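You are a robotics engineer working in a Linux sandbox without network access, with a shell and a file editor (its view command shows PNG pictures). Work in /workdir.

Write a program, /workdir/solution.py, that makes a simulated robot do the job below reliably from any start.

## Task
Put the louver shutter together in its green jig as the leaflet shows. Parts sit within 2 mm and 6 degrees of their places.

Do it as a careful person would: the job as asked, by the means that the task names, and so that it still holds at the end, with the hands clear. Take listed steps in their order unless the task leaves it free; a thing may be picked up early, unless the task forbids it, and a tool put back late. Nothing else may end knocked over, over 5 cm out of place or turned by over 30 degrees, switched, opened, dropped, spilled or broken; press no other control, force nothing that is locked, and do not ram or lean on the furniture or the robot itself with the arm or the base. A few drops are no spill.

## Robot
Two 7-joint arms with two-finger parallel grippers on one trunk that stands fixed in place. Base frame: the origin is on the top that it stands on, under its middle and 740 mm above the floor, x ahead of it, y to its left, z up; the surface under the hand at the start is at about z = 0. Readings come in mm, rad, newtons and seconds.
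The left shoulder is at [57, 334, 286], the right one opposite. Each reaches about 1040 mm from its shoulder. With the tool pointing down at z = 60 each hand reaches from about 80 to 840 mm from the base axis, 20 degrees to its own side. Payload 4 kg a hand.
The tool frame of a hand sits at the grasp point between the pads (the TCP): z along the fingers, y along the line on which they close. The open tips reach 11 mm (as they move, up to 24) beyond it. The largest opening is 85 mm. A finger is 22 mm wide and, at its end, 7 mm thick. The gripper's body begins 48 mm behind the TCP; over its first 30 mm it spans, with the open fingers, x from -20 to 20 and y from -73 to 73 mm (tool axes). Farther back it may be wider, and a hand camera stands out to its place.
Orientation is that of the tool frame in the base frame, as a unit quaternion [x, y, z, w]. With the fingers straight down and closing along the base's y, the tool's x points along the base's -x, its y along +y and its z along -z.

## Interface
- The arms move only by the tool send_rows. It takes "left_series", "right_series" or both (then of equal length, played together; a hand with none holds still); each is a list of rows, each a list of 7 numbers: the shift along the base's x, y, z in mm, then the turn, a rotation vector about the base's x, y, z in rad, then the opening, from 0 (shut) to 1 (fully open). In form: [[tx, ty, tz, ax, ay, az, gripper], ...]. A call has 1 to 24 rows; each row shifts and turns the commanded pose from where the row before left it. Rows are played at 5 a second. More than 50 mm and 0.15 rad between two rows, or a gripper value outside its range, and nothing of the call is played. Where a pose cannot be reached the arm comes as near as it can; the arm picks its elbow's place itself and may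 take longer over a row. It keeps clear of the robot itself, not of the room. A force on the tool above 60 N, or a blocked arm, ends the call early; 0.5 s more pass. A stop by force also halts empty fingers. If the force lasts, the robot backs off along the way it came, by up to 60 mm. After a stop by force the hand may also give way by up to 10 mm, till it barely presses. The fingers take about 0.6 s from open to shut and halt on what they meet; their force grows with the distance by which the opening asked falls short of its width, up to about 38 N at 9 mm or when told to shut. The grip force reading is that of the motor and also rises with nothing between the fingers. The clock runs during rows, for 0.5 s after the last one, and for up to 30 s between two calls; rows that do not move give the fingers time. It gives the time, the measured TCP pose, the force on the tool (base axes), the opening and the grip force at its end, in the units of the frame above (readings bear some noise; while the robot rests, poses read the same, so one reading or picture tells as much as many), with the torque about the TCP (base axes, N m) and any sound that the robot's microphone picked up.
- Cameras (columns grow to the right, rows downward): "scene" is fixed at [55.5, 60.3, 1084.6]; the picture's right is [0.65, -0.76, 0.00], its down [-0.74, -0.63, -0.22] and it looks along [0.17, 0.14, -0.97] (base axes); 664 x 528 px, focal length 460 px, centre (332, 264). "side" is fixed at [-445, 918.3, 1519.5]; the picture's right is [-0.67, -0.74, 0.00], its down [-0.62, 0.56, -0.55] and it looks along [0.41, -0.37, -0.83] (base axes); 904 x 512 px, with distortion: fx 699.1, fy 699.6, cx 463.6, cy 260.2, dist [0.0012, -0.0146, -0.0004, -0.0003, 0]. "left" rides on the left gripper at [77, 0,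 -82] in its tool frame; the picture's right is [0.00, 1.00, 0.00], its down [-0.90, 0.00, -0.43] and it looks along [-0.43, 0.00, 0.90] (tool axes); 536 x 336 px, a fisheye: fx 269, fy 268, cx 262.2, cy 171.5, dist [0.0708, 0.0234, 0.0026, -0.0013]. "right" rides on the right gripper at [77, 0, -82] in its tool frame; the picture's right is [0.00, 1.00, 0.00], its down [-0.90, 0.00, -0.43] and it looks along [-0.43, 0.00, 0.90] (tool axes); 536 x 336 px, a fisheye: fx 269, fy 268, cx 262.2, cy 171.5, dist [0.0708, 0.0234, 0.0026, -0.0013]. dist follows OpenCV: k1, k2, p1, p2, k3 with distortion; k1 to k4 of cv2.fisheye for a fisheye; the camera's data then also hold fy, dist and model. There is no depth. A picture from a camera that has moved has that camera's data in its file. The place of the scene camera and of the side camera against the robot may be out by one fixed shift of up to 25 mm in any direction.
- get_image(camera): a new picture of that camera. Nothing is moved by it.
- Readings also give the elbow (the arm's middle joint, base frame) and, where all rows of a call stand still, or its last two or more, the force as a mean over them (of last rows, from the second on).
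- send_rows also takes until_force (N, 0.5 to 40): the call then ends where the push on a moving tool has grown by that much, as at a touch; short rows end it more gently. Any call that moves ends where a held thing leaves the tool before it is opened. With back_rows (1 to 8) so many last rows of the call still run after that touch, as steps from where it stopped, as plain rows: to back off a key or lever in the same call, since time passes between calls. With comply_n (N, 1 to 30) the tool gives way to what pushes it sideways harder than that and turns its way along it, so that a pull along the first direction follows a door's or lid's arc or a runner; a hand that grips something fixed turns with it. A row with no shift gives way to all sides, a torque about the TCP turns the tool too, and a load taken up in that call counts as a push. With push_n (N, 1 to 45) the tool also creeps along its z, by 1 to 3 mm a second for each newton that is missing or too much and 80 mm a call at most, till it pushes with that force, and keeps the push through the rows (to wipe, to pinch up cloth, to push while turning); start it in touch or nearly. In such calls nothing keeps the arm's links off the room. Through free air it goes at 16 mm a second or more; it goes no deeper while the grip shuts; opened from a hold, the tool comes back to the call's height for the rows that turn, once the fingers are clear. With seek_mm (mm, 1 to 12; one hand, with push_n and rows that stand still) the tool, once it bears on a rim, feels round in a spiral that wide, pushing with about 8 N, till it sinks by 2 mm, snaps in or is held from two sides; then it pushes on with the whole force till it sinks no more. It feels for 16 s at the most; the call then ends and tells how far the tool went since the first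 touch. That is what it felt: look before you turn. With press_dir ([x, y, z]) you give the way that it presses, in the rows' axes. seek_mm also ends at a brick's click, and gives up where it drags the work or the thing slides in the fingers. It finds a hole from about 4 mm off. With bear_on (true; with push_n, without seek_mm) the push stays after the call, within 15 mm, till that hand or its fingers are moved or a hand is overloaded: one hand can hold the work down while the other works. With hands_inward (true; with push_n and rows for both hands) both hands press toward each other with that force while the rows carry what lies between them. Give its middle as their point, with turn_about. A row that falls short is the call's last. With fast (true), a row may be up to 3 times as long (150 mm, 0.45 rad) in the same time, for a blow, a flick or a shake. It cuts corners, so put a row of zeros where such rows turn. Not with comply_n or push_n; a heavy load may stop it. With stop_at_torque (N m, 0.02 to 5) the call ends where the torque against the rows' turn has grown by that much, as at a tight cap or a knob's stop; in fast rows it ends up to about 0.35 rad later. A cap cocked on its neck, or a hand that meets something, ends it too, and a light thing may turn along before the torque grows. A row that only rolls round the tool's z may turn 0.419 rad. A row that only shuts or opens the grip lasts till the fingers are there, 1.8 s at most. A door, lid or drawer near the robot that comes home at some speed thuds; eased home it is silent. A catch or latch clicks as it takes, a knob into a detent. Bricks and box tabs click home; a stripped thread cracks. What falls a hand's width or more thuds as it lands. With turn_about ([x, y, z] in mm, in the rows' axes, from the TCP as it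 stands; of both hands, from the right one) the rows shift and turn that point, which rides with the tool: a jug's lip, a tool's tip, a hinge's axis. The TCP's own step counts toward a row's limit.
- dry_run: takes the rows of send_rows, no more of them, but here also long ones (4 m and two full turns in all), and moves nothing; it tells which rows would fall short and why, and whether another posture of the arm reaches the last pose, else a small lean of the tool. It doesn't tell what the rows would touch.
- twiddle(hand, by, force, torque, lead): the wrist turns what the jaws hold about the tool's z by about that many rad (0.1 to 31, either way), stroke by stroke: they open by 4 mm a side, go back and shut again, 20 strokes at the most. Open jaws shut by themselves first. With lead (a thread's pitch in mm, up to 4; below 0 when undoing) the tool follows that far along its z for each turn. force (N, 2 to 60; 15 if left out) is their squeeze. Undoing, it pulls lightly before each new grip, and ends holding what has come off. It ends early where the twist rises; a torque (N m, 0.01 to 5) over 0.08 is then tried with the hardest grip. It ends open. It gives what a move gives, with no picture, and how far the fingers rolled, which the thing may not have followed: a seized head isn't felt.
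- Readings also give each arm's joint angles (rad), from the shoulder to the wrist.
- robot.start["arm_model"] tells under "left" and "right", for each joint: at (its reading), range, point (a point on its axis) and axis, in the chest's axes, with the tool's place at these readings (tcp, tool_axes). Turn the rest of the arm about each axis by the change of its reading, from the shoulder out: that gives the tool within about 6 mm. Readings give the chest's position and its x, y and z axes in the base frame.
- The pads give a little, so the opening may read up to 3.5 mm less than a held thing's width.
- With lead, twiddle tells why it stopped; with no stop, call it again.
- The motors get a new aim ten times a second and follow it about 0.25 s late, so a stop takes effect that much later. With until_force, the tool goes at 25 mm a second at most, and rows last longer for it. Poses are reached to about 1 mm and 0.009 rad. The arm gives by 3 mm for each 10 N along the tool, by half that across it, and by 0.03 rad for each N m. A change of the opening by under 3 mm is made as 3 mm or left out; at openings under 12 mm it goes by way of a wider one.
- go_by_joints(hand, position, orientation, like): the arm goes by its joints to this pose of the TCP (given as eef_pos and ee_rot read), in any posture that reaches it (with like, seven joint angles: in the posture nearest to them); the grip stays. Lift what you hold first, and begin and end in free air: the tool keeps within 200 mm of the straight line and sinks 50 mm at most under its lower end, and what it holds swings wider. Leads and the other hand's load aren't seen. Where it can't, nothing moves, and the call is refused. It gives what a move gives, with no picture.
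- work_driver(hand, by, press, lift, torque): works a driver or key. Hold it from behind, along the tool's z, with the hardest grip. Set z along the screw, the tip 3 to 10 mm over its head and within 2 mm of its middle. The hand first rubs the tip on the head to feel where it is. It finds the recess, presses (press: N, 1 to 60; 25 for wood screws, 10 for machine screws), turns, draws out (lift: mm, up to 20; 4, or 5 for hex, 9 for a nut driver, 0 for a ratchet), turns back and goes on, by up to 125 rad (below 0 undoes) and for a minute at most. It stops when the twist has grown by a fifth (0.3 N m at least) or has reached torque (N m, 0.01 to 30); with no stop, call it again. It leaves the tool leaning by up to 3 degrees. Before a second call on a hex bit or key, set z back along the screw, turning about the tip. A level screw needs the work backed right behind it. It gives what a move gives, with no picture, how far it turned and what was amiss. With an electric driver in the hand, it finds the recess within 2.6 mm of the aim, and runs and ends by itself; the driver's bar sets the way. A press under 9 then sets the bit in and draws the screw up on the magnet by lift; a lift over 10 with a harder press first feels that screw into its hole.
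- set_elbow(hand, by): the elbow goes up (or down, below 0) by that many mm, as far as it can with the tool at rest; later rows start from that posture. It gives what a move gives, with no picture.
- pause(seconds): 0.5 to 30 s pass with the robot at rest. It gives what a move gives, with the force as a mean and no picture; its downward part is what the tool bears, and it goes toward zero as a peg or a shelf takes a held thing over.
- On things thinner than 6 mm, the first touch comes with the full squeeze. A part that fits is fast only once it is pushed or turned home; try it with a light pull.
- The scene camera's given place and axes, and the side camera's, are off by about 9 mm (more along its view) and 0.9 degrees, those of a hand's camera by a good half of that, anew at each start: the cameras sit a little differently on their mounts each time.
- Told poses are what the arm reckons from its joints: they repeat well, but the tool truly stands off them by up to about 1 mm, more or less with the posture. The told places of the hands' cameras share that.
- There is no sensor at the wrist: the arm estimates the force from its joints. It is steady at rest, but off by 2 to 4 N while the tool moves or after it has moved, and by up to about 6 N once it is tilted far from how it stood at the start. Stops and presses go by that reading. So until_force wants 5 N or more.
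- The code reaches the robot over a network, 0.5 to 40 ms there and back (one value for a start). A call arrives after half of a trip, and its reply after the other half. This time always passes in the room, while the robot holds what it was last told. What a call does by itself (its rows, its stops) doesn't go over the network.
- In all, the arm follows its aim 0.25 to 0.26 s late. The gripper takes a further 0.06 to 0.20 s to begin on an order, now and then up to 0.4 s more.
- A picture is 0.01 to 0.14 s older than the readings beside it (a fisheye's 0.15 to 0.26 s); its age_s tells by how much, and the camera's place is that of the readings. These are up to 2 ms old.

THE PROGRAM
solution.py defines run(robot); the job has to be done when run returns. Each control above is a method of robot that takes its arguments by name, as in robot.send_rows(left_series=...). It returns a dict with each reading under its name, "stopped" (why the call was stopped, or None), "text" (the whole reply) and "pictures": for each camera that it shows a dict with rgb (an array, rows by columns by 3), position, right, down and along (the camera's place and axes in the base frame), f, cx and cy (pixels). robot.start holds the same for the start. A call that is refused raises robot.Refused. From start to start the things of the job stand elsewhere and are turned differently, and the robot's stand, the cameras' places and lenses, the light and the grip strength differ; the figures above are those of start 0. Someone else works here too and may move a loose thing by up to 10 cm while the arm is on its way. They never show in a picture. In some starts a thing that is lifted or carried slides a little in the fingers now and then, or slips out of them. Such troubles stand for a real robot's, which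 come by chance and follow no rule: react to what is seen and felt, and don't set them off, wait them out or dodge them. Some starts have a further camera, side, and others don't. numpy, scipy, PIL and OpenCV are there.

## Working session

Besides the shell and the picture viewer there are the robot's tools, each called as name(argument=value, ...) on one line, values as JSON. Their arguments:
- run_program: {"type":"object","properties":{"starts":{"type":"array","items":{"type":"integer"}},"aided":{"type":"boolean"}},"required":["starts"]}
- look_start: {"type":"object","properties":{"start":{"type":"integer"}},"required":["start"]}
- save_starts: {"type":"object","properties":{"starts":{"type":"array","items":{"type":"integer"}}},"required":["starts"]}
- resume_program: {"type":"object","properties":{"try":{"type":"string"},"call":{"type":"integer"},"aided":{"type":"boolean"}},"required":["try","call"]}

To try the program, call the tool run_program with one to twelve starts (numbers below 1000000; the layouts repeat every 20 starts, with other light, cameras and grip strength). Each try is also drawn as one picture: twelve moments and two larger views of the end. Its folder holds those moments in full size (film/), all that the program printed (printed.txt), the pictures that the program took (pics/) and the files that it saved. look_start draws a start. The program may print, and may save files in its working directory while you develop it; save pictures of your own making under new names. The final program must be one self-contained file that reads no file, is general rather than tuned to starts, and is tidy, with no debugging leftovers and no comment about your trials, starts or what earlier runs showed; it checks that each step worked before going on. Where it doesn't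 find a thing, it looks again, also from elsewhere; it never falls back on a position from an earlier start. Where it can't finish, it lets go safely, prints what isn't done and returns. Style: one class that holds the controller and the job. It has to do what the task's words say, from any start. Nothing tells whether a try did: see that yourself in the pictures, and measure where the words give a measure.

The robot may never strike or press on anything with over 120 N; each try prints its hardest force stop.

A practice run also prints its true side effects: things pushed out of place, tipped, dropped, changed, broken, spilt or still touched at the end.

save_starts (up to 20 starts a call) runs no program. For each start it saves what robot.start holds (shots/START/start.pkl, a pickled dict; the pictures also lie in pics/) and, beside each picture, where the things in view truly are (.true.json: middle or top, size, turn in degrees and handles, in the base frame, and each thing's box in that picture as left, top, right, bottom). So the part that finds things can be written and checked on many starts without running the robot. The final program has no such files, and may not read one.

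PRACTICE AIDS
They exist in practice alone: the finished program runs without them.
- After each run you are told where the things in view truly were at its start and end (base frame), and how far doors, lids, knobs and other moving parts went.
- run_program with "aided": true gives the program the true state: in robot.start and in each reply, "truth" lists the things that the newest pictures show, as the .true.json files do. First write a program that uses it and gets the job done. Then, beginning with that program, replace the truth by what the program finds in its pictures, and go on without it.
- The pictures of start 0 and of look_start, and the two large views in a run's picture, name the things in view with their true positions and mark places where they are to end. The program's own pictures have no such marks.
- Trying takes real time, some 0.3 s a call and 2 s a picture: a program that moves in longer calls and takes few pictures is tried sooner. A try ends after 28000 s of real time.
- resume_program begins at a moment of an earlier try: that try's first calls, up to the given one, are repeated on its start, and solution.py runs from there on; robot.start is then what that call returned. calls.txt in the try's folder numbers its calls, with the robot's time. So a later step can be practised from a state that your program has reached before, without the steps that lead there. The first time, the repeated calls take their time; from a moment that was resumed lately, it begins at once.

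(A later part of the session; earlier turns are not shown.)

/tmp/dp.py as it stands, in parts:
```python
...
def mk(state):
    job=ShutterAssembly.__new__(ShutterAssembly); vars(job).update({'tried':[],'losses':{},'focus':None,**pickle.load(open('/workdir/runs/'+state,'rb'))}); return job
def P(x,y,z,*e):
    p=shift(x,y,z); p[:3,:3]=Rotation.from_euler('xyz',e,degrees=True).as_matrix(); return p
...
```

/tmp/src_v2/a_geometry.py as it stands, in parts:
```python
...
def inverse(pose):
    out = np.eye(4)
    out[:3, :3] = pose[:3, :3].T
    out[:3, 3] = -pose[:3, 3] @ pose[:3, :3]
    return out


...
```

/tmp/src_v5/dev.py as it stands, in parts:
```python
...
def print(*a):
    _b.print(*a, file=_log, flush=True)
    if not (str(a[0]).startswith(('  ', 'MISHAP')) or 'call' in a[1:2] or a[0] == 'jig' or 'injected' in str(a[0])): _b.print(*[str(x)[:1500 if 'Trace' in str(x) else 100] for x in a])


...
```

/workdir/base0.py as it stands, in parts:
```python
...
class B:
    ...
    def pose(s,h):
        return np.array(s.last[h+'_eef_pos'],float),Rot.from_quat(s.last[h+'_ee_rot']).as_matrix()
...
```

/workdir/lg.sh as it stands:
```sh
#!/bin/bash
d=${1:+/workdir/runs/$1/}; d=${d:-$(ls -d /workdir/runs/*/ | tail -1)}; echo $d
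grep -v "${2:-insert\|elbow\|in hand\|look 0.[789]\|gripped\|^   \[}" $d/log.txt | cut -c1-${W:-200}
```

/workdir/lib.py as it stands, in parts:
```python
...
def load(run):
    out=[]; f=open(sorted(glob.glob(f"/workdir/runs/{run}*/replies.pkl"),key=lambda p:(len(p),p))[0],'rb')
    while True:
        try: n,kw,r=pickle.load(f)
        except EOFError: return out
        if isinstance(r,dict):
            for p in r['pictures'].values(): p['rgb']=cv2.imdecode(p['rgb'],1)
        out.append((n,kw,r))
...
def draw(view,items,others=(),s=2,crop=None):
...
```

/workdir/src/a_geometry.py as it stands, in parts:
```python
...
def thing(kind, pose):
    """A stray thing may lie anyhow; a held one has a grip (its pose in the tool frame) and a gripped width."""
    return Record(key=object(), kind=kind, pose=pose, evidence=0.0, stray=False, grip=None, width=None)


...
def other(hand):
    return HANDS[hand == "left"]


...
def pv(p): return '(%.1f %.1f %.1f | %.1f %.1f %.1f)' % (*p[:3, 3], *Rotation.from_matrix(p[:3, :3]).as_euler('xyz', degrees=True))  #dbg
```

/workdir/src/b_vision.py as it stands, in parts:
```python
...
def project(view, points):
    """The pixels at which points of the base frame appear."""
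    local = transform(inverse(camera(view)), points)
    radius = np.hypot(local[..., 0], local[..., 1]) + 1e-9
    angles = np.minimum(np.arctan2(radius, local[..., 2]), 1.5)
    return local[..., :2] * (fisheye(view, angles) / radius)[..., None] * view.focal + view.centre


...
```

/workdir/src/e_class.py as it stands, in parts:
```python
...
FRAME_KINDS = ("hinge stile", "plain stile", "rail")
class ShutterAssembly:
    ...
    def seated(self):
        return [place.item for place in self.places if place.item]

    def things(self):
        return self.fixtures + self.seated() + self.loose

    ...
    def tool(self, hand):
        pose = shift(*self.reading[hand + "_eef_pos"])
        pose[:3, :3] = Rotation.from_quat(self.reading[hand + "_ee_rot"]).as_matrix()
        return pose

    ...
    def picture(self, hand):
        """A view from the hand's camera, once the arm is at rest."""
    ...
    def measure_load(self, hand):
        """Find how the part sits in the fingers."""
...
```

```bash
cd /workdir; W=170 ./lg.sh "" "elbow\|^   \["
```

```text
/workdir/runs/037_start60/
  stray peg [47, 14] [(0.73, '(313.7 354.3 44.6 | 4.1 -1.4 14.9)'), (0.68, '(313.6 353.3 56.1 | 5.5 -0.2 -3.8)')]
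  flat 0.61 (313.7 353.5 45.6 | 0.0 -0.0 15.0)
  stray peg [43, 12] [(0.76, '(313.7 354.3 44.4 | 3.6 -2.6 30.0)'), (0.64, '(313.6 353.4 55.5 | 174.9 1.8 -167.9)')]
  flat 0.62 (313.7 353.5 45.6 | 0.0 -0.0 30.3)
  adopted true-est [0.6 0.5 0.6] tilt 4
peg 3 call 303 left cost 0.7 0.1 grip (5.5 -3.2 28.4 | 180.0 15.0 -30.0) 19.7  cpu 0.2
  look 0.88 (313.2 354.4 44.3 | 3.5 -2.5 30.0) moved [-0.5  0.  -0. ] true-est [1.  0.2 0.6] tilt 4
  gripped 10.0 22.0 [0.9, -0.5, -0.3] (0.1 -0.1 0.1 | -0.2 -0.0 -0.1)
  in hand 0.85 (-0.1 0.0 0.7 | 0.6 1.1 0.0) 10.0 true-est [ 1.  -0.3  0.7] tilt 1
  insert (0.4 -0.2 37.0 | -0.1 -0.1 -0.1) -> (-0.0 0.2 27.9 | -0.1 0.1 0.0) [0.3, -0.1, 0.4]
  insert (-0.0 0.2 27.9 | -0.1 0.1 0.0) -> (0.1 -0.1 24.8 | -0.1 0.1 -0.1) [0.7, 0.3, 0.9]
  in hand 0.84 (0.1 -0.2 0.2 | -0.2 -0.3 0.0) 10.0 true-est [0.4 0.2 0.5] tilt 1
  insert (-0.3 0.2 37.6 | -0.1 0.0 0.0) -> (-0.4 -0.6 28.3 | -0.1 0.0 0.0) [1.5, -1.3, 0.2]
  insert (-0.4 -0.6 28.3 | -0.1 0.0 0.0) -> (-0.2 -0.4 24.8 | -0.1 0.0 0.0) [1.9, -1.4, -0.7]
  in hand 0.85 (-0.1 -0.1 0.3 | 0.6 1.0 -0.0) 10.0 true-est [ 0.5 -0.8 -0.2] tilt 1
  insert (-0.4 -0.2 37.9 | -0.1 0.2 0.0) -> (-0.3 0.1 28.3 | -0.1 0.2 0.0) [1.2, -0.6, 0.5]
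  insert (-0.3 0.1 28.3 | -0.1 0.2 0.0) -> (0.3 0.2 24.8 | -0.1 0.2 0.0) [1.5, -0.9, 0.2]
  in hand 0.84 (0.1 0.3 0.2 | 0.6 1.0 0.0) 10.0 true-est [ 0.4 -0.2  0.1] tilt 0
  insert (-0.4 -0.7 37.4 | -0.1 0.1 0.1) -> (0.1 -0.9 28.0 | -0.1 0.1 0.1) [1.5, 0.8, -0.2]
  insert (-0.3 -0.2 27.8 | -0.1 0.1 0.1) -> (0.2 0.1 24.7 | -0.1 0.1 0.1) [0.7, 0.9, -0.5]
peg 3: it does not go in
MISHAP at call 348 left (317.7 338.7 99.9 | 179.9 11.9 0.1) {'peg'}
  in hand 0.83 (-0.1 0.0 0.7 | 0.4 0.7 0.0) 10.0 true-est [ 0.7 -0.2 -0.2] tilt 0
  aside (380.0 270.0 19.0 | 0.0 0.0 -15.0) 1.1 40
peg 3 call 367 right cost 1.1 0.0 grip (-1.6 -6.1 28.4 | 180.0 -15.0 75.0) 19.7  cpu 0.3
  look 0.8 (381.5 268.6 19.0 | -0.0 0.0 -14.8) moved [ 1.5 -0.8  0. ] true-est [-0.5  0.3  0. ] tilt 0
  gripped 10.0 21.9 [0.1, -1.0, 1.7] (0.3 -0.5 -0.1 | -0.2 -0.1 0.1)
  in hand 0.62 (-0.1 -0.7 0.8 | -4.4 1.0 -0.0) 9.6 true-est [-0.6  1.4 -0.5] tilt 1
  insert (-0.2 -0.2 37.2 | 0.2 0.1 0.0) -> (-0.4 -0.3 27.4 | 0.2 0.1 0.0) [-0.7, 0.3, -0.6]
  insert (-0.4 -0.3 27.4 | 0.2 0.1 0.0) -> (0.2 0.9 25.7 | 0.4 0.2 0.1) [-0.3, -0.7, 1.1]
  in hand 0.57 (0.1 -0.5 0.3 | -4.7 1.1 -0.0) 9.6 true-est [-0.   0.9 -0.4] tilt 2
  insert (-0.6 -0.3 38.7 | -0.2 0.3 0.2) -> (-0.5 0.3 27.5 | -0.2 0.3 0.2) [-0.1, -2.2, -0.9]
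  insert (-0.5 0.3 27.5 | -0.2 0.3 0.2) -> (-0.7 -0.1 15.7 | -0.2 0.3 0.2) [-1.4, -1.2, -0.4]
  insert (-0.1 -0.1 15.8 | -0.1 -0.1 0.1) -> (0.2 1.2 11.7 | 0.1 -0.4 0.3) [-2.0, -1.8, 5.8]
  in hand 0.55 (-0.2 -0.3 0.5 | -0.8 0.2 0.0) 9.6 true-est [-0.3  0.9 -1.2] tilt 4
  insert (-0.3 -0.1 33.7 | 0.2 -0.2 0.2) -> (-0.3 0.1 27.5 | 0.2 -0.2 0.2) [-0.3, 0.9, -0.7]
  insert (-0.3 0.1 27.5 | 0.2 -0.2 0.2) -> (-0.5 0.2 25.7 | 0.2 -0.1 0.2) [-1.4, -2.2, 0.5]
  in hand 0.5 (-0.0 -0.2 0.2 | -1.3 0.3 0.0) 9.6 true-est [ 0.1  1.  -1.5] tilt 5
  insert (-0.4 0.3 40.8 | 0.1 0.0 0.2) -> (-0.1 0.1 27.4 | 0.1 0.0 0.2) [0.4, -3.0, -0.4]
  insert (-0.1 0.1 27.4 | 0.1 0.0 0.2) -> (0.3 0.5 15.8 | 0.1 0.0 0.2) [1.1, -0.9, 0.1]
  insert (0.1 -0.1 16.1 | -0.0 0.2 0.2) -> (0.5 0.6 12.1 | 0.2 -0.1 0.2) [-0.6, -1.2, 1.4]
peg 3: it does not go in
MISHAP at call 417 right (324.0 335.7 99.7 | -179.1 -26.3 74.9) {'peg'}
  in hand 0.58 (0.2 -0.0 -0.2 | -1.1 0.3 0.0) 9.6 true-est [-0.1  0.8 -1.5] tilt 5
  aside (380.0 270.0 19.0 | 0.0 0.0 30.0) 2.3 40
peg 3 call 439 right cost 2.3 0.0 grip (-5.5 -3.2 28.4 | 180.0 -15.0 30.0) 19.7  cpu 0.3
  look 0.85 (379.1 271.9 19.0 | -0.0 -0.0 29.8) moved [-0.5 -0.5  0. ] true-est [ 0.4  1.  -0. ] tilt 0
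  gripped 9.6 21.9 [0.7, -1.2, -0.4] (0.2 -1.2 0.6 | 0.1 -0.1 0.0)
  in hand 0.52 (-0.5 -0.9 0.9 | -3.1 4.0 -0.1) 9.6 true-est [ 0.9  0.8 -0.7] tilt 0
  insert (-0.8 1.0 38.5 | 0.2 -0.1 -0.0) -> (-0.5 0.4 27.2 | 0.0 -0.1 -0.0) [0.7, -1.9, -0.8]
  insert (-0.4 0.6 27.5 | 0.2 -0.1 -0.0) -> (0.5 1.1 25.2 | 0.2 -0.1 -0.0) [-0.6, -0.2, 1.6]
  in hand 0.65 (-0.1 -0.1 0.1 | -1.1 1.6 0.0) 9.6 true-est [ 0.7  1.  -0.3] tilt 4
  insert (-0.0 0.2 38.2 | -0.3 -0.1 0.0) -> (-0.2 0.1 28.0 | -0.3 -0.1 0.0) [-0.7, -1.5, 0.5]
  insert (-0.3 0.1 28.1 | -0.1 0.1 0.1) -> (0.2 1.5 24.9 | 0.5 -0.1 0.1) [1.3, -0.3, 0.4]
  in hand 0.6 (-0.2 -0.2 0.3 | -0.8 1.0 0.0) 9.6 true-est [0.7 0.8 0.1] tilt 5
  insert (0.3 -0.3 38.8 | 0.0 0.1 -0.1) -> (0.6 0.0 28.4 | 0.0 0.1 -0.1) [0.5, -2.0, -1.4]
  insert (-0.4 -0.5 28.5 | 0.0 0.1 0.1) -> (0.1 1.1 25.1 | 0.4 0.1 0.0) [-0.2, -0.8, -0.4]
  in hand 0.48 (-0.2 0.0 0.3 | -1.2 1.5 0.0) 9.6 true-est [ 0.3  1.4 -0.2] tilt 4
  insert (0.3 0.1 39.1 | -0.2 0.2 -0.0) -> (-0.3 -0.2 28.6 | -0.4 0.2 -0.0) [1.3, -0.4, 0.2]
  insert (-0.1 0.3 28.8 | 0.1 -0.1 0.0) -> (-0.2 -0.5 15.7 | 0.0 0.0 0.0) [-0.6, -2.4, -0.8]
  insert (0.5 -0.4 16.0 | 0.0 0.0 0.0) -> (1.0 1.0 11.3 | 0.2 -0.1 0.1) [-0.8, -2.0, -0.5]
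peg 3: it does not go in
MISHAP at call 490 right (323.9 337.7 99.1 | -178.6 -25.3 74.6) {'peg'}
  in hand 0.56 (-0.3 0.0 0.4 | -0.2 1.2 0.0) 9.6 true-est [ 0.9  0.6 -1.1] tilt 5
  aside (380.0 315.0 19.0 | 0.0 0.0 75.0) 2.5 40
peg 3 call 512 left cost 2.5 0.0 grip (-4.5 -4.5 28.4 | 180.0 15.0 -135.0) 19.7  cpu 0.3
  look 0.88 (377.1 317.8 19.0 | -0.0 -0.0 75.1) moved [-2.1  1.2 -0. ] true-est [-0.6 -1.1 -0. ] tilt 0
  gripped 10.0 21.8 [-0.1, 0.0, 0.4] (-0.6 -0.5 -0.1 | 0.1 -0.1 0.2)
  in hand 0.88 (0.0 -0.1 -1.0 | -0.3 0.1 -0.0) 10.0 true-est [-1.5 -0.9  1.1] tilt 0
  insert (0.2 -0.3 36.0 | 0.1 -0.3 0.3) -> (0.6 -0.2 28.4 | 0.1 -0.3 0.3) [0.6, -2.4, -0.4]
  insert (0.6 -0.2 28.4 | 0.1 -0.3 0.3) -> (0.1 -0.6 16.6 | 0.1 -0.3 0.3) [-2.2, -1.7, -0.5]
  insert (-0.1 0.3 16.3 | 0.2 -0.3 0.1) -> (-0.2 -0.5 6.9 | 0.1 -0.3 0.3) [0.0, -1.9, -0.3]
  press -0.8 [-1.5, -1.1, 26.9] true-est [-1.1 -0.1 -0. ] tilt 1
peg 4 call 537 right cost 0.6 0.2 grip (0.0 0.0 26.4 | 180.0 0.0 -15.0) 19.7  cpu 0.7
  look 0.94 (366.3 -59.3 19.0 | 0.0 0.0 55.9) moved [ 0.  0. -0.] true-est [ 0.   0.4 -0. ] tilt 0
  gripped 10.0 22.4 [-0.8, -1.2, -0.6] (-0.0 -0.6 0.2 | -0.2 -0.1 -0.3)
  in hand 0.79 (-0.2 -0.2 0.6 | 0.3 -0.2 -0.0) 10.0 true-est [ 0.2 -0.2  0.1] tilt 0
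  insert (-0.2 -0.8 38.6 | -0.4 0.1 -0.0) -> (-0.3 -0.9 27.2 | -0.4 0.1 -0.0) [0.5, -0.4, -0.1]
  insert (0.8 0.0 27.4 | 0.1 -0.1 -0.0) -> (0.9 0.0 16.1 | 0.1 -0.1 -0.0) [0.2, -0.5, 0.6]
  insert (-0.3 -0.3 16.1 | 0.1 -0.1 -0.0) -> (-0.5 -0.2 5.9 | 0.1 -0.1 -0.0) [1.6, -1.7, -0.5]
  press -0.5 [-2.6, -5.3, 18.0] true-est [ 0.5 -0.7 -0. ] tilt 2
calls 565 real 170 cpu 29 robot t 946.6
```

```bash
cd /workdir; cat > /tmp/pp.py <<'EOF'
exec(open('/tmp/dp.py').read().split('def dbg')[0])
log=load('037_start60')
def at(state):
    job=mk(state)
    class R:
        def pause(s,**k): return log[s.i-1][2]
        def get_image(s,**k): return log[s.i][2]
        def true(s,i): return ''
    job.robot=R()
    def view(i): job.robot.i=i; return job.picture(log[i][1]['camera'])
    return job,view
ims=[]
for st,c0,g in [('303',303,(5.5,-3.2,28.4,180,15,-30)),('348',367,(-1.6,-6.1,28.4,180,-15,75)),('417',439,(-5.5,-3.2,28.4,180,-15,30))]:
    job,view=at(f'037_start60/state_{st}.pkl'); c0-=282
    i=[i for i in range(c0+1,c0+40) if log[i][0]=='get_image'][1]; hand=log[i][1]['camera']
    v=view(i); job.picture=lambda h:v
    it=thing('peg',np.eye(4)); it.grip=inverse(P(*g)); it.width=9.7; job.held={hand:it,other(hand):None}
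    job.loose=[t for t in job.loose if t.kind!='peg']
    frame=[t for t in job.seated() if t.kind in FRAME_KINDS]; before=[t.pose for t in frame]
    it.pose=job.tool(hand)@it.grip; c=project(v,it.pose[:3,3]).astype(int)*5
    if st=='348': ims.append(draw(v,[it,job.jig]+frame,job.things(),5)[c[1]-400:c[1]+300,c[0]-230:c[0]+230])
    job.measure_load(hand); print('drift',pv(v.drift.pose),[pv(inverse(b)@t.pose) for b,t in zip(before,frame)])
    ims.append(draw(v,[it,job.jig]+frame,job.things(),5)[c[1]-400:c[1]+300,c[0]-230:c[0]+230])
cv2.imwrite('/tmp/a.png',np.hstack(ims))
EOF
python3 /tmp/pp.py
```

```text
  in hand 0.86 (-0.1 0.0 0.6 | 0.7 1.2 0.0) 10.0 
drift (-0.4 -0.5 -0.3 | 0.1 -0.0 0.0) ['(-0.1 0.0 -0.0 | -0.0 0.0 0.0)', '(-0.1 -0.0 -0.0 | 0.0 0.0 0.1)', '(0.4 0.1 0.0 | -0.0 0.0 -0.2)', '(0.1 0.1 0.0 | -0.0 -0.0 -0.0)']
  in hand 0.62 (-0.0 -0.7 0.8 | -4.4 1.0 -0.0) 9.6 
drift (-0.5 -0.4 0.0 | 0.1 -0.0 -0.0) ['(-0.3 -0.3 0.0 | 0.0 0.0 0.1)', '(0.1 0.1 0.0 | -0.0 0.0 -0.0)', '(-0.1 -0.2 -0.0 | 0.0 -0.0 0.0)', '(0.0 0.0 0.0 | 0.0 0.0 -0.0)']
  in hand 0.53 (-0.6 -0.9 0.9 | -3.2 4.4 -0.1) 9.6 
drift (-0.6 -0.7 0.1 | 0.1 -0.0 -0.0) ['(-0.3 0.1 -0.0 | -0.0 -0.0 -0.1)', '(-0.1 0.0 -0.0 | -0.0 -0.0 -0.0)', '(0.2 0.5 0.0 | -0.0 0.0 -0.1)', '(0.0 0.0 0.0 | 0.0 0.0 -0.0)']
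```

```bash
cd /workdir; ls; wc -l src/*.py; cat /tmp/pp.py
```

```text
base0.py
build.py
c1.py
drop.sh
ed.py
exp
fing.py
hist.py
jig.pkl
jig2.pkl
joints.py
lg.sh
lib.py
m1.py
m2.py
m3.py
m4.py
m5.py
meas.py
mont.py
one.py
pics
rp.py
rq.py
runs
sf.py
shots
solution.py
src
start0
stats.py
t1.py
t2.py
t3.py
t4.py
t5.py
t6.py
t7.py
track.py
v
vis0.py
world.py
   381 src/a_geometry.py
   204 src/b_vision.py
   271 src/c_detect.py
   242 src/d_parts.py
    68 src/dev.py
   809 src/e_class.py
     4 src/z_run.py
  1979 total
exec(open('/tmp/dp.py').read().split('def dbg')[0])
log=load('037_start60')
def at(state):
    job=mk(state)
    class R:
        def pause(s,**k): return log[s.i-1][2]
        def get_image(s,**k): return log[s.i][2]
        def true(s,i): return ''
    job.robot=R()
    def view(i): job.robot.i=i; return job.picture(log[i][1]['camera'])
    return job,view
ims=[]
for st,c0,g in [('303',303,(5.5,-3.2,28.4,180,15,-30)),('348',367,(-1.6,-6.1,28.4,180,-15,75)),('417',439,(-5.5,-3.2,28.4,180,-15,30))]:
    job,view=at(f'037_start60/state_{st}.pkl'); c0-=282
    i=[i for i in range(c0+1,c0+40) if log[i][0]=='get_image'][1]; hand=log[i][1]['camera']
    v=view(i); job.picture=lambda h:v
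    it=thing('peg',np.eye(4)); it.grip=inverse(P(*g)); it.width=9.7; job.held={hand:it,other(hand):None}
    job.loose=[t for t in job.loose if t.kind!='peg']
    frame=[t for t in job.seated() if t.kind in FRAME_KINDS]; before=[t.pose for t in frame]
    it.pose=job.tool(hand)@it.grip; c=project(v,it.pose[:3,3]).astype(int)*5
    if st=='348': ims.append(draw(v,[it,job.jig]+frame,job.things(),5)[c[1]-400:c[1]+300,c[0]-230:c[0]+230])
    job.measure_load(hand); print('drift',pv(v.drift.pose),[pv(inverse(b)@t.pose) for b,t in zip(before,frame)])
    ims.append(draw(v,[it,job.jig]+frame,job.things(),5)[c[1]-400:c[1]+300,c[0]-230:c[0]+230])
cv2.imwrite('/tmp/a.png',np.hstack(ims))
```

View /tmp/a.png

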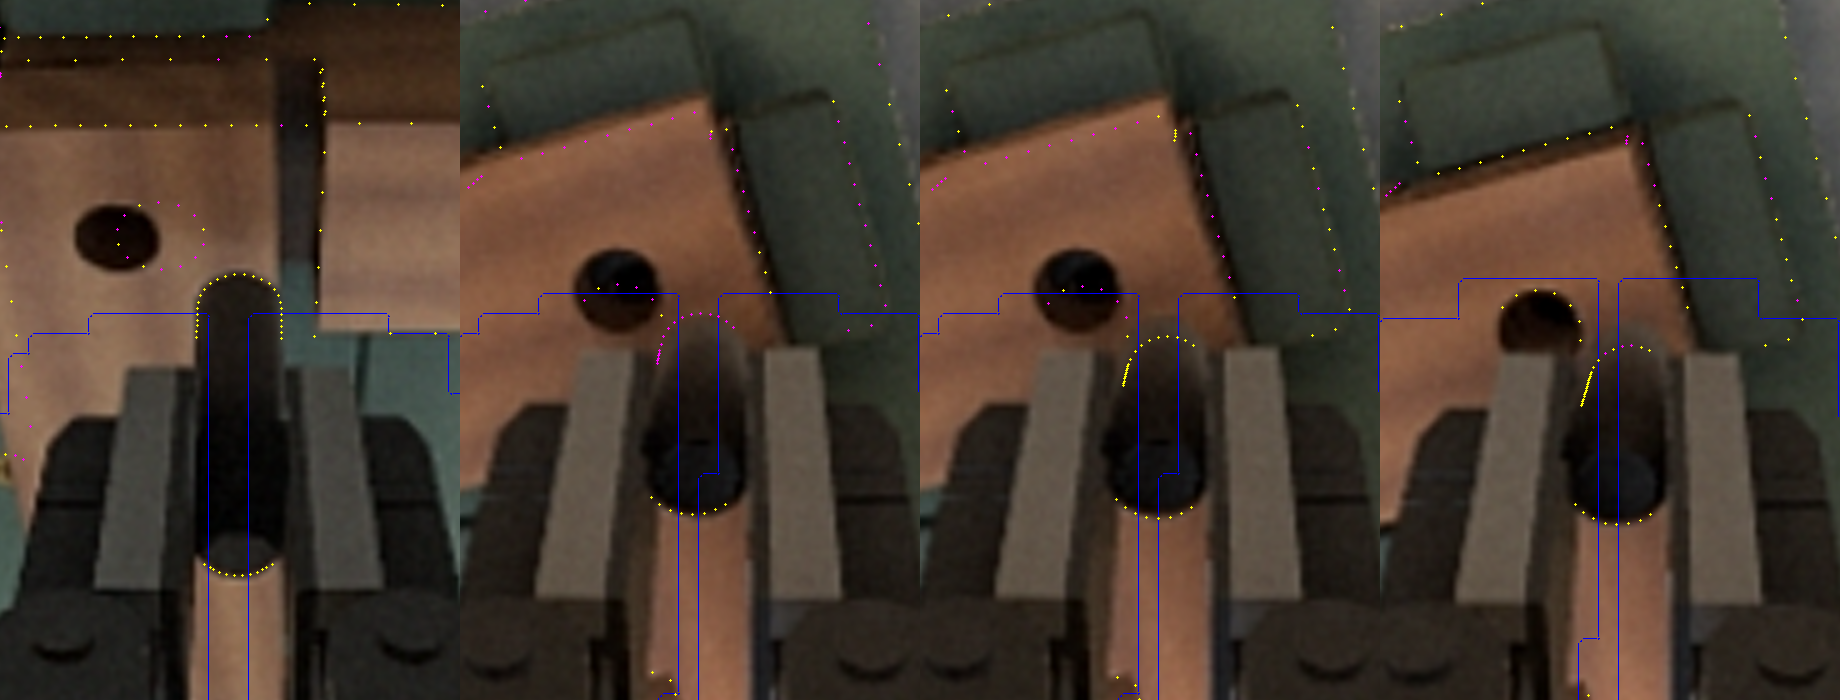

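```bash
cd /workdir; sed -n 1,420p src/e_class.py
```

```text
# ---------------------------------------------------------------- the controller and the job

TABLE_AREA = ((0, 780), (-660, 800))
SURVEY_HEIGHT = 320.0
SURVEY_STATIONS = ((480, 140, 250), (310, 10, 175), (480, 320, 120), (520, 470, 190), (360, 620, 260))
SWEEP_CHANGES = ((0, 0, 0), (-30, 60, -35), (20, -70, 35))
LOOK_HEIGHT = 56.0
SPOTS_COMPARED = 40
DETOUR_COST = 12.0
HANDOVER_COST = 14.0
RETRY_COST = 1.5
CRAMPED_COST = 10.0
HANDS_APART = 6.0
PEG_FORCE = 7.0
PRESS_FORCE = 32.0
PUSH_LENGTHS = (16, 30, 55, 80, 110)
ATTEMPTS = 8
USUAL_JOINTS = [0.0, 0.3, 0.0, 1.5, 0.0, 1.4]
MAX_ROWS = 24
FRAME_KINDS = ("hinge stile", "plain stile", "rail")


class ShutterAssembly:
    """Builds the shutter; a step that cannot be done raises RuntimeError."""

    def __init__(self, robot):
        self.robot = robot
        self.reading = robot.start
        self.opening = {hand: FULL_OPENING for hand in HANDS}
        self.mount = {hand: Record(pose=np.eye(4), table=None) for hand in HANDS}
        self.held = {hand: None for hand in HANDS}
        self.active = None
        self.sweeps = 0
        self.tried = []
        self.focus = None
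        self.losses = {}
        self.jig = None
        self.fixtures = []
        self.loose = []
        self.places = leaflet_places()

    def seated(self):
        return [place.item for place in self.places if place.item]

    def things(self):
        return self.fixtures + self.seated() + self.loose

    # ------------------------------------------------------------ moving

    def tool(self, hand):
        pose = shift(*self.reading[hand + "_eef_pos"])
        pose[:3, :3] = Rotation.from_quat(self.reading[hand + "_ee_rot"]).as_matrix()
        return pose

    def rows(self, hand, poses):
        share = self.opening[hand] / FULL_OPENING
        return [[*offset(a, b).tolist(), share] for a, b in zip([self.tool(hand)] + poses, poses)]

    def follow(self, hand, poses, **options):
        """Play the poses; tells whether the tool arrived without a stop."""
        rows = self.rows(hand, poses)
        for first in range(0, len(rows), MAX_ROWS):
            series = rows[first:first + MAX_ROWS]
            self.reading = self.robot.send_rows(**{hand + "_series": series}, **options)
            if self.held[hand]:
                self.focus = self.tool(hand)[:3, 3]
            distance, angle = gap(self.tool(hand), poses[first + len(series) - 1])
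            if self.reading["stopped"] or distance > 8 or angle > 4:
                return False
        return True

    def arm_bodies(self, hand):
        tool, elbow = self.tool(hand), np.array(self.reading[hand + "_elbow"])
        return [(tool, gripper_boxes(self.reading[hand + "_width"])), limb(shoulder(hand), elbow, 55),
                limb(elbow, transform(tool, -WRIST_TO_TCP * Z), 50)]

    def furniture(self, but=()):
        """All that stands still, except for some things."""
        room = bodies([item for item in self.things() if all(item is not own for own in but)])
        return room + [(UPRIGHT, np.r_[TRUNK, TABLE])]

    def obstacles(self, hand):
        """What this hand and its load have to keep clear of."""
        load = self.held[other(hand)]
        carried = [(self.tool(other(hand)) @ load.grip, SHAPES[load.kind].boxes)] if load else []
        return solids(self.furniture() + self.arm_bodies(other(hand)) + carried)

    def route(self, hand, goal):
        """A free path to the goal, as low and as direct as arm and room allow; None without one."""
        start, scene, load = self.tool(hand), self.obstacles(hand), self.held[hand]
        points, stride = gripper_skin(self.opening[hand]), 24.0 if load else 35.0
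        if load:
            points = np.r_[points, transform(load.grip, skin(SHAPES[load.kind].boxes, 9))]
        ends = [(end, clearance(transform(end, points), scene) - 2) for end in (start, goal)]
        now = posture(hand, start)

        def free(pose, wanted):
            margin = min(wanted, *(room + wanted / 140 * np.hypot(*(pose - end)[:2, 3]) for end, room in ends))
            return clearance(transform(pose, points), scene, 15) > margin

        def leg(first, last, wanted):
            yaw = heading(first, last)
            for turn in (yaw, yaw - np.copysign(360, yaw)):
                path = blend(first, last, turn, stride)
                arm = posture(hand, [first] + path)
                if np.abs(np.diff(arm.roll)).max() < 180:
                    within_reach = (np.abs(arm.roll).max() < max(ROLL_LIMIT + 8, abs(now.roll[0]) + 3)
                                    and arm.strain.max() < max(1, now.strain[0]) + 0.1)
                    return path if within_reach and all(free(pose, wanted) for pose in path[::-4] + path) else None
            return None

        groups = waypoints(start, goal, points)
        for wanted in (14, 4):
            path = find_way(hand, start, goal, groups, functools.partial(leg, wanted=wanted))
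            if path:
                return path
        return None

    def travel(self, hand, goal):
        """Take the tool to the goal; where the arm cannot go on, it comes back the same way."""
        start, path = self.tool(hand), self.route(hand, goal)
        if path is None:
            raise RuntimeError(f"the {hand} hand has no free way to {goal[:3, 3].round()}")
        if not self.follow(hand, path):
            reason = self.reading["stopped"]
            if not reason:
                reached = np.argmin([sum(gap(self.tool(hand), pose)) for pose in path])
                back = [*path[:reached][::-1], start]
                self.follow(hand, blend(self.tool(hand), back[0]) + back[1:])
            raise RuntimeError(f"the {hand} hand did not get through: {reason or 'out of reach'}")
        droop = posture(hand, goal).elbow[0] - self.reading[hand + "_elbow"][2]
        if droop > 10:
            self.reading = self.robot.set_elbow(hand=hand, by=float(droop))
            print('  elbow', round(droop), np.degrees(self.reading[hand + '_joint angles']).round(), offset(goal, self.tool(hand)).round(2))  #dbg

    def rise(self, hand, height):
        """Take the tool straight up, and the arm out of a posture that leans backward."""
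        self.slide(hand, max(height - self.tool(hand)[2, 3], 0) * Z, 25.0)
        joints = self.reading[hand + "_joint angles"]
        if joints[1] < 0:
            self.slide(hand, max(SURVEY_HEIGHT - self.tool(hand)[2, 3], 0) * Z, 25.0)
            self.reading = self.robot.go_by_joints(hand=hand, position=list(self.reading[hand + "_eef_pos"]),
                                                   orientation=list(self.reading[hand + "_ee_rot"]),
                                                   like=USUAL_JOINTS + [joints[6]])
            print('  unflipped', np.degrees(self.reading[hand + '_joint angles']).round())  #dbg

    def park(self, hand):
        rest = shift(200, 720 * SIDE[hand], SURVEY_HEIGHT) @ spin(Z, 240 * SIDE[hand]) @ DOWN
        if gap(self.tool(hand), rest)[0] > 120:
            self.travel(hand, rest)

    def take_over(self, hand):
        """Clear the room for this hand."""
        self.park(other(hand))
        self.active = hand

    # ------------------------------------------------------------ looking

    def picture(self, hand):
        """A view from the hand's camera, once the arm is at rest."""
        self.reading = self.robot.pause(seconds=0.5)
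        picture = self.robot.get_image(camera=hand)["pictures"][hand]
        own = gripper_boxes(self.reading[hand + "_width"])[:-BOXES_BEHIND_CAMERA]
        screens = [(self.tool(hand), own), (np.eye(4), TRUNK)] + self.arm_bodies(other(hand))
        screens += bodies([item for item in self.fixtures if item.kind == "leaflet"])
        return make_view(picture, self.mount[hand], screens)

    def pictures_from(self, hand, poses):
        """A picture from each of the tool poses that the hand can get to."""
        views = []
        for pose in poses:
            if effort(hand, pose) < np.inf:
                self.take_over(hand)
                if self.route(hand, pose):
                    self.travel(hand, pose)
                    views.append(self.picture(hand))
        return views

    def sweep(self):
        """Pictures of the whole table from both hands, each time from somewhat other places."""
        dx, dy, turn = SWEEP_CHANGES[self.sweeps % len(SWEEP_CHANGES)]
        self.sweeps += 1
        return [view for hand in HANDS for view in self.pictures_from(
            hand, [shift(x + dx, (y + dy) * SIDE[hand], SURVEY_HEIGHT) @ spin(Z, (yaw + turn) * SIDE[hand]) @ DOWN
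                   for x, y, yaw in SURVEY_STATIONS])]

    def look_round(self, hand, centre):
        """Close pictures of a point on the table from three sides."""
        home = np.degrees(np.arctan2(*(shoulder(hand) - centre)[1::-1]))
        poses = []
        for turn, height in ((-110, 200), (0, 150), (110, 200)):
            choices = [shift(*centre[:2], height) @ spin(Z, home) @ spin(Y, lean) @ spin(Z, turn) @ DOWN
                       for lean in (0, -15, 15, -30, 30)]
            poses += [pose for pose in choices if effort(hand, pose) < 4][:1]
        return self.pictures_from(hand, poses)

    def calibrate(self, views, reaches):
        """Fit the jig together with the true places of the cameras on the hands."""
        unknowns = [resting(self.jig, 20)] + [unknown(mount, 10, 1) for mount in self.mount.values()]
        for kind, stage in zip(("jig plate", "jig"), reaches):
            self.jig.kind = kind
            fit(views, [self.jig], self.things(), unknowns, stage)
            unknowns += [unknown(view.drift, 0.4, 0.06) for view in views]
            for view in views:
                mask_screens(view)

    def survey(self):
        """Find the jig, calibrate on it, and find all else on the table."""
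        if self.jig: return  #dbg
        for hand in HANDS:
            self.rise(hand, SURVEY_HEIGHT)
        views = []
        for _ in SWEEP_CHANGES:
            views += self.sweep()
            for mount in self.mount.values():
                mount.table = table_colour([view for view in views if view.mount is mount])
            self.jig = find_jig(views, TABLE_AREA)
            if self.jig:
                break
        else:
            raise RuntimeError("the jig is not to be seen")
        self.calibrate(views, [(14, 9, 6), (4,)])
        leaflet = find_leaflet(views, self.jig)
        self.fixtures = [self.jig, leaflet, thing("wall", shift(leaflet.pose[0, 3]))]
        for view in views:
            view.screens += bodies([leaflet])
            view.drift.pose = np.eye(4)
        for hand in HANDS[::-1]:
            views += self.look_round(hand, self.jig.pose[:3, 3])
        self.calibrate(views, [(10, 6, 4), (4, 3, 2, 2)])
        print('jig', pv(self.jig.pose), 'leaflet', pv(leaflet.pose), round(leaflet.evidence, 2), [pv(m.pose) for m in self.mount.values()])  #dbg
        self.take_stock(views, TABLE_AREA)
        if self.missing():
            self.take_stock(views + self.sweep(), TABLE_AREA)

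    def missing(self):
        """The kinds of the parts that are still needed but have no known place, one for each."""
        needed = Counter(place.kind for place in self.places if not place.item)
        return needed - Counter(item.kind for item in self.loose + [*filter(None, self.held.values())])

    def take_stock(self, views, area, least=0.6):
        """Forget the loose parts that are gone from their places, and look for the missing ones."""
        for item in list(self.loose):
            near = [view for view in nearest_views(views, item) if shown(view, item) > 0.7]
            if len(near) > 1:
                fit(near, [item], self.things(), [resting(item, 1.5)], (3, 2))
                if evidence(near, item, self.things()) < 0.5:
                    print('  gone', item.kind, pv(item.pose), round(evidence(near, item, self.things()), 2))  #dbg
                    self.loose = [loose for loose in self.loose if loose is not item]
        unseen = {"rack", "peg block"} - {item.kind for item in self.fixtures}
        for item in recognise(views, area, FIXTURES, unseen | {"full " + kind for kind in unseen}, self.things()):
            if item.kind == "full rack":
                item.kind = "rack"
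                self.loose += [thing("slat", item.pose @ place) for place in RACK_PLACES]
            self.fixtures.append(item)
        found = recognise(views, area, LOOSE_PARTS, self.missing(), self.things(), least)
        for item in sorted(found, key=lambda item: -item.evidence):
            print('  found', item.kind, pv(item.pose), round(item.evidence, 2), item.kind in self.missing())  #dbg
            if item.kind in self.missing():
                self.loose.append(item)

    def adopt_stray(self, views, area, place):
        """Look for a part that lies anyhow, and again from close by; one in an empty place counts as seated."""
        goal, entry = matching_pose(place, self.jig), PARTS[place.kind].entry
        slope = np.degrees(entry / np.linalg.norm(long_axis(place.kind))) / 2
        hints = [goal @ shift(z=rise * entry) @ spin(Y, tilt * slope)
                 for rise, tilt in ((0, 0), (0.3, 0), (0.6, 0), (1, 0), (0.5, 1), (0.5, -1))]
        hints += [rack.pose @ slot for rack in self.fixtures for slot in RACK_PLACES
                  if (rack.kind, place.kind) == ("rack", "slat")]
        item = find_stray(views, place.kind, area, self.things(), hints)
        if item:
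            centre = item.pose[:3, 3]
            views += self.look_round(self.active, centre) or self.look_round(other(self.active), centre)
            area = around(centre, long_axis(item.kind).max() + 50)
            item = find_stray(views, place.kind, area, self.things(), [item.pose])
        if not item:
            return False
        print('  adopted', self.robot.true(item))  #dbg
        for empty in self.places:
            if empty.kind == item.kind and not empty.item:
                aside, height = misfit(item, item.pose, matching_pose(empty, self.jig))
                if aside < 3 and height < (7.5 if item.kind == "peg" else 3) and not self.off_centre(item, empty):
                    empty.item = item
                    if item.kind == "peg":
                        self.confirm(self.active, empty)
                    return True
        item.stray = True
        self.loose.append(item)
        return True

    def search(self, place):
        """Take stock where the work was last, and of the whole table if a part for the place is missing after that."""
        centre, views, self.opening = self.focus, [], dict.fromkeys(HANDS, FULL_OPENING)
        for hand, area in ((self.active, around(centre)), (other(self.active), around(centre)), (None, TABLE_AREA)):
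            views += self.look_round(hand, centre) if hand else self.sweep()
            if len(views) > 1:
                self.take_stock(views, area, 0.72)
                while self.missing()[place.kind] and self.adopt_stray(views, area, place):
                    pass
                if not self.missing()[place.kind]:
                    return
        self.losses[place.kind] = centre

    def measure(self, view, item, guesses, spread):
        """Fit a part and the frame in the jig to one view; tells how well the part is confirmed."""
        best_fit(view, spread, self.things(), guesses, (10, 6, 3))
        frame = [bar for bar in self.seated() if bar.kind in FRAME_KINDS and bar is not item]
        unknowns = [spread, unknown(view.drift, 0.5, 0.08)]
        unknowns += [unknown(bar, (0.4, 0.4, 0.05), (0.01, 0.01, 0.2)) for bar in frame]
        fit([view], [item, self.jig] + frame, self.things(), unknowns, (3, 2))
        return evidence([view], item, self.things())

    # ------------------------------------------------------------ planning a grip

    def choice(self, hand, grip, cost):
        """A hand with a grip; what has been tried for the present place costs more."""
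        wear = sum(RETRY_COST * (1 + (earlier.grip is grip)) for earlier in self.tried if earlier.hand == hand)
        return Record(hand=hand, grip=grip, cost=cost + grip.cost + wear)

    def endings(self, place):
        """Each hand with each grip that can seat a part in the place, the cheapest first."""
        kind, goal = PARTS[place.kind], matching_pose(place, self.jig)
        scene = solids(self.furniture([item for item in self.loose if item.stray]))
        endings = []
        for hand, grip in itertools.product(HANDS, kind.grips):
            stance = grip.seats and best_stance(hand, goal @ kind.alike @ grip.tool, grip.width, scene, kind.shortfalls)
            if stance:
                endings.append(self.choice(hand, grip, stance.cost))
        return sorted(endings, key=lambda ending: ending.cost)

    def any_grips(self, kind, cost):
        return sorted((self.choice(hand, grip, cost) for grip in PARTS[kind].grips for hand in HANDS),
                      key=lambda choice: choice.cost)

    def picks(self, item, choices, bound=WORST_PLAN, improving=True):
        """Plans to pick the item up with one of the hands and grips, which come cheapest first."""
        scene, plans = solids(self.furniture([item])), []
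        for choice in choices:
            cost = choice.cost + 0.3 * (choice.hand != self.active)
            if choice.cost >= bound:
                break
            tools = item.pose @ PARTS[item.kind].alike @ choice.grip.tool
            stance = best_stance(choice.hand, tools, choice.grip.width, scene, bound=bound - cost)
            if stance:
                plans.append(Record(item=item, hand=choice.hand, grip=choice.grip, stance=stance,
                                    cost=cost + stance.cost, meeting=None))
                bound = plans[-1].cost if improving else bound
        return sorted(plans, key=lambda plan: plan.cost)

    def meeting(self, item, stances):
        """The best pose in the air for a part that both hands hold, and its cost."""
        poses = meeting_poses(*(stances[hand].tool for hand in HANDS))
        costs = sum(effort(hand, poses @ stances[hand].tool) for hand in HANDS) + 0.01 * poses[:, 2, 3]
        scene, shell = solids(self.furniture([item])), skin(SHAPES[item.kind].boxes, 20)
        points = np.concatenate([shell] + [transform(s.tool, gripper_skin(s.opening + 20)) for s in stances.values()])
        best, bound = None, WORST_PLAN
        for n in np.argsort(costs):
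            if costs[n] >= bound:
                break
            beneath = transform(poses[n], shell) * [1, 1, 0] + 40 * Z
            cost = costs[n] + 0.15 * (40 - clearance(beneath, scene, 40))
            if cost < bound and clearance(transform(poses[n], points), scene) > 20:
                best, bound = poses[n], cost
        return best, bound

    def plan_handover(self, item, endings, bound):
        """The best way to pick the item up with one hand and pass it to the other; None without one."""
        takers = endings + [choice for choice in self.any_grips(item.kind, DETOUR_COST) if choice.grip.seats]
        givers = [choice for choice in self.any_grips(item.kind, 0) if choice.grip.cost < MAKESHIFT_COST]
        pairs = [(plan.cost + taker.cost + HANDOVER_COST, plan, taker)
                 for plan in self.picks(item, givers, bound, improving=False)
                 for taker in takers if taker.hand != plan.hand]
        best, trials = None, 0
        for cost, plan, taker in sorted(pairs, key=lambda pair: pair[0])[:1500]:
            if cost + 3 > bound or trials > 40:
                break
            giver = stance_at(inverse(item.pose) @ plan.stance.tool, plan.stance.width)
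            tools = PARTS[item.kind].alike @ taker.grip.tool
            for tool in tools[np.abs(np.abs(tools[:, :3, 1] @ giver.tool[:3, 1]) - 0.5) > 0.49]:
                stances = {plan.hand: giver, taker.hand: stance_at(tool, taker.grip.width)}
                if hands_gap(*stances.values()) > HANDS_APART:
                    pose, extra = self.meeting(item, stances)
                    trials += 1
                    if pose is not None and cost + extra < bound:
                        bound = cost + extra
                        best = Record(**{**vars(plan), "cost": bound, "meeting": Record(pose=pose, stances=stances)})
        return best

    def best_plan(self, items, endings):
        """How to take up one of the items, the first rather than the later ones; None if there is no way.

        Best is one grip for the whole way, then a new grip from the table or in the air, and last just
        to get the part into the open.
        """
        choices = self.any_grips(items[0].kind, DETOUR_COST)
        useful = sorted(endings + [choice for choice in choices if choice.grip.seats], key=lambda choice: choice.cost)
        best, bound = None, WORST_PLAN
        for rank, item in enumerate(items):
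            for plan in self.picks(item, useful, bound - rank)[:1]:
                best, bound = plan, plan.cost + rank
        for item in items:
            best = self.plan_handover(item, endings, best.cost if best else WORST_PLAN) or best
        for item in items:
            best = best or next(iter(self.picks(item, choices)), None)
        return best

    def plan(self, place):
        """A plan for a part that has gone astray, or else for a near one; a cornered part is pushed free first."""
        goal, endings = matching_pose(place, self.jig), self.endings(place)
        items = [item for item in self.loose if item.kind == place.kind]
        if not items:
            self.focus = self.losses.pop(place.kind, goal[:3, 3])
            raise RuntimeError(f"no {place.kind} is to be seen")
        items.sort(key=lambda item: gap(item.pose, goal)[0])
        for group in filter(None, ([item for item in items if item.stray], items)):
            best = self.best_plan(group, endings)
            if not best or best.item.stray and best.stance.cost + len(self.tried) > CRAMPED_COST:
                for push in itertools.chain.from_iterable(map(self.pushes, group)):
```

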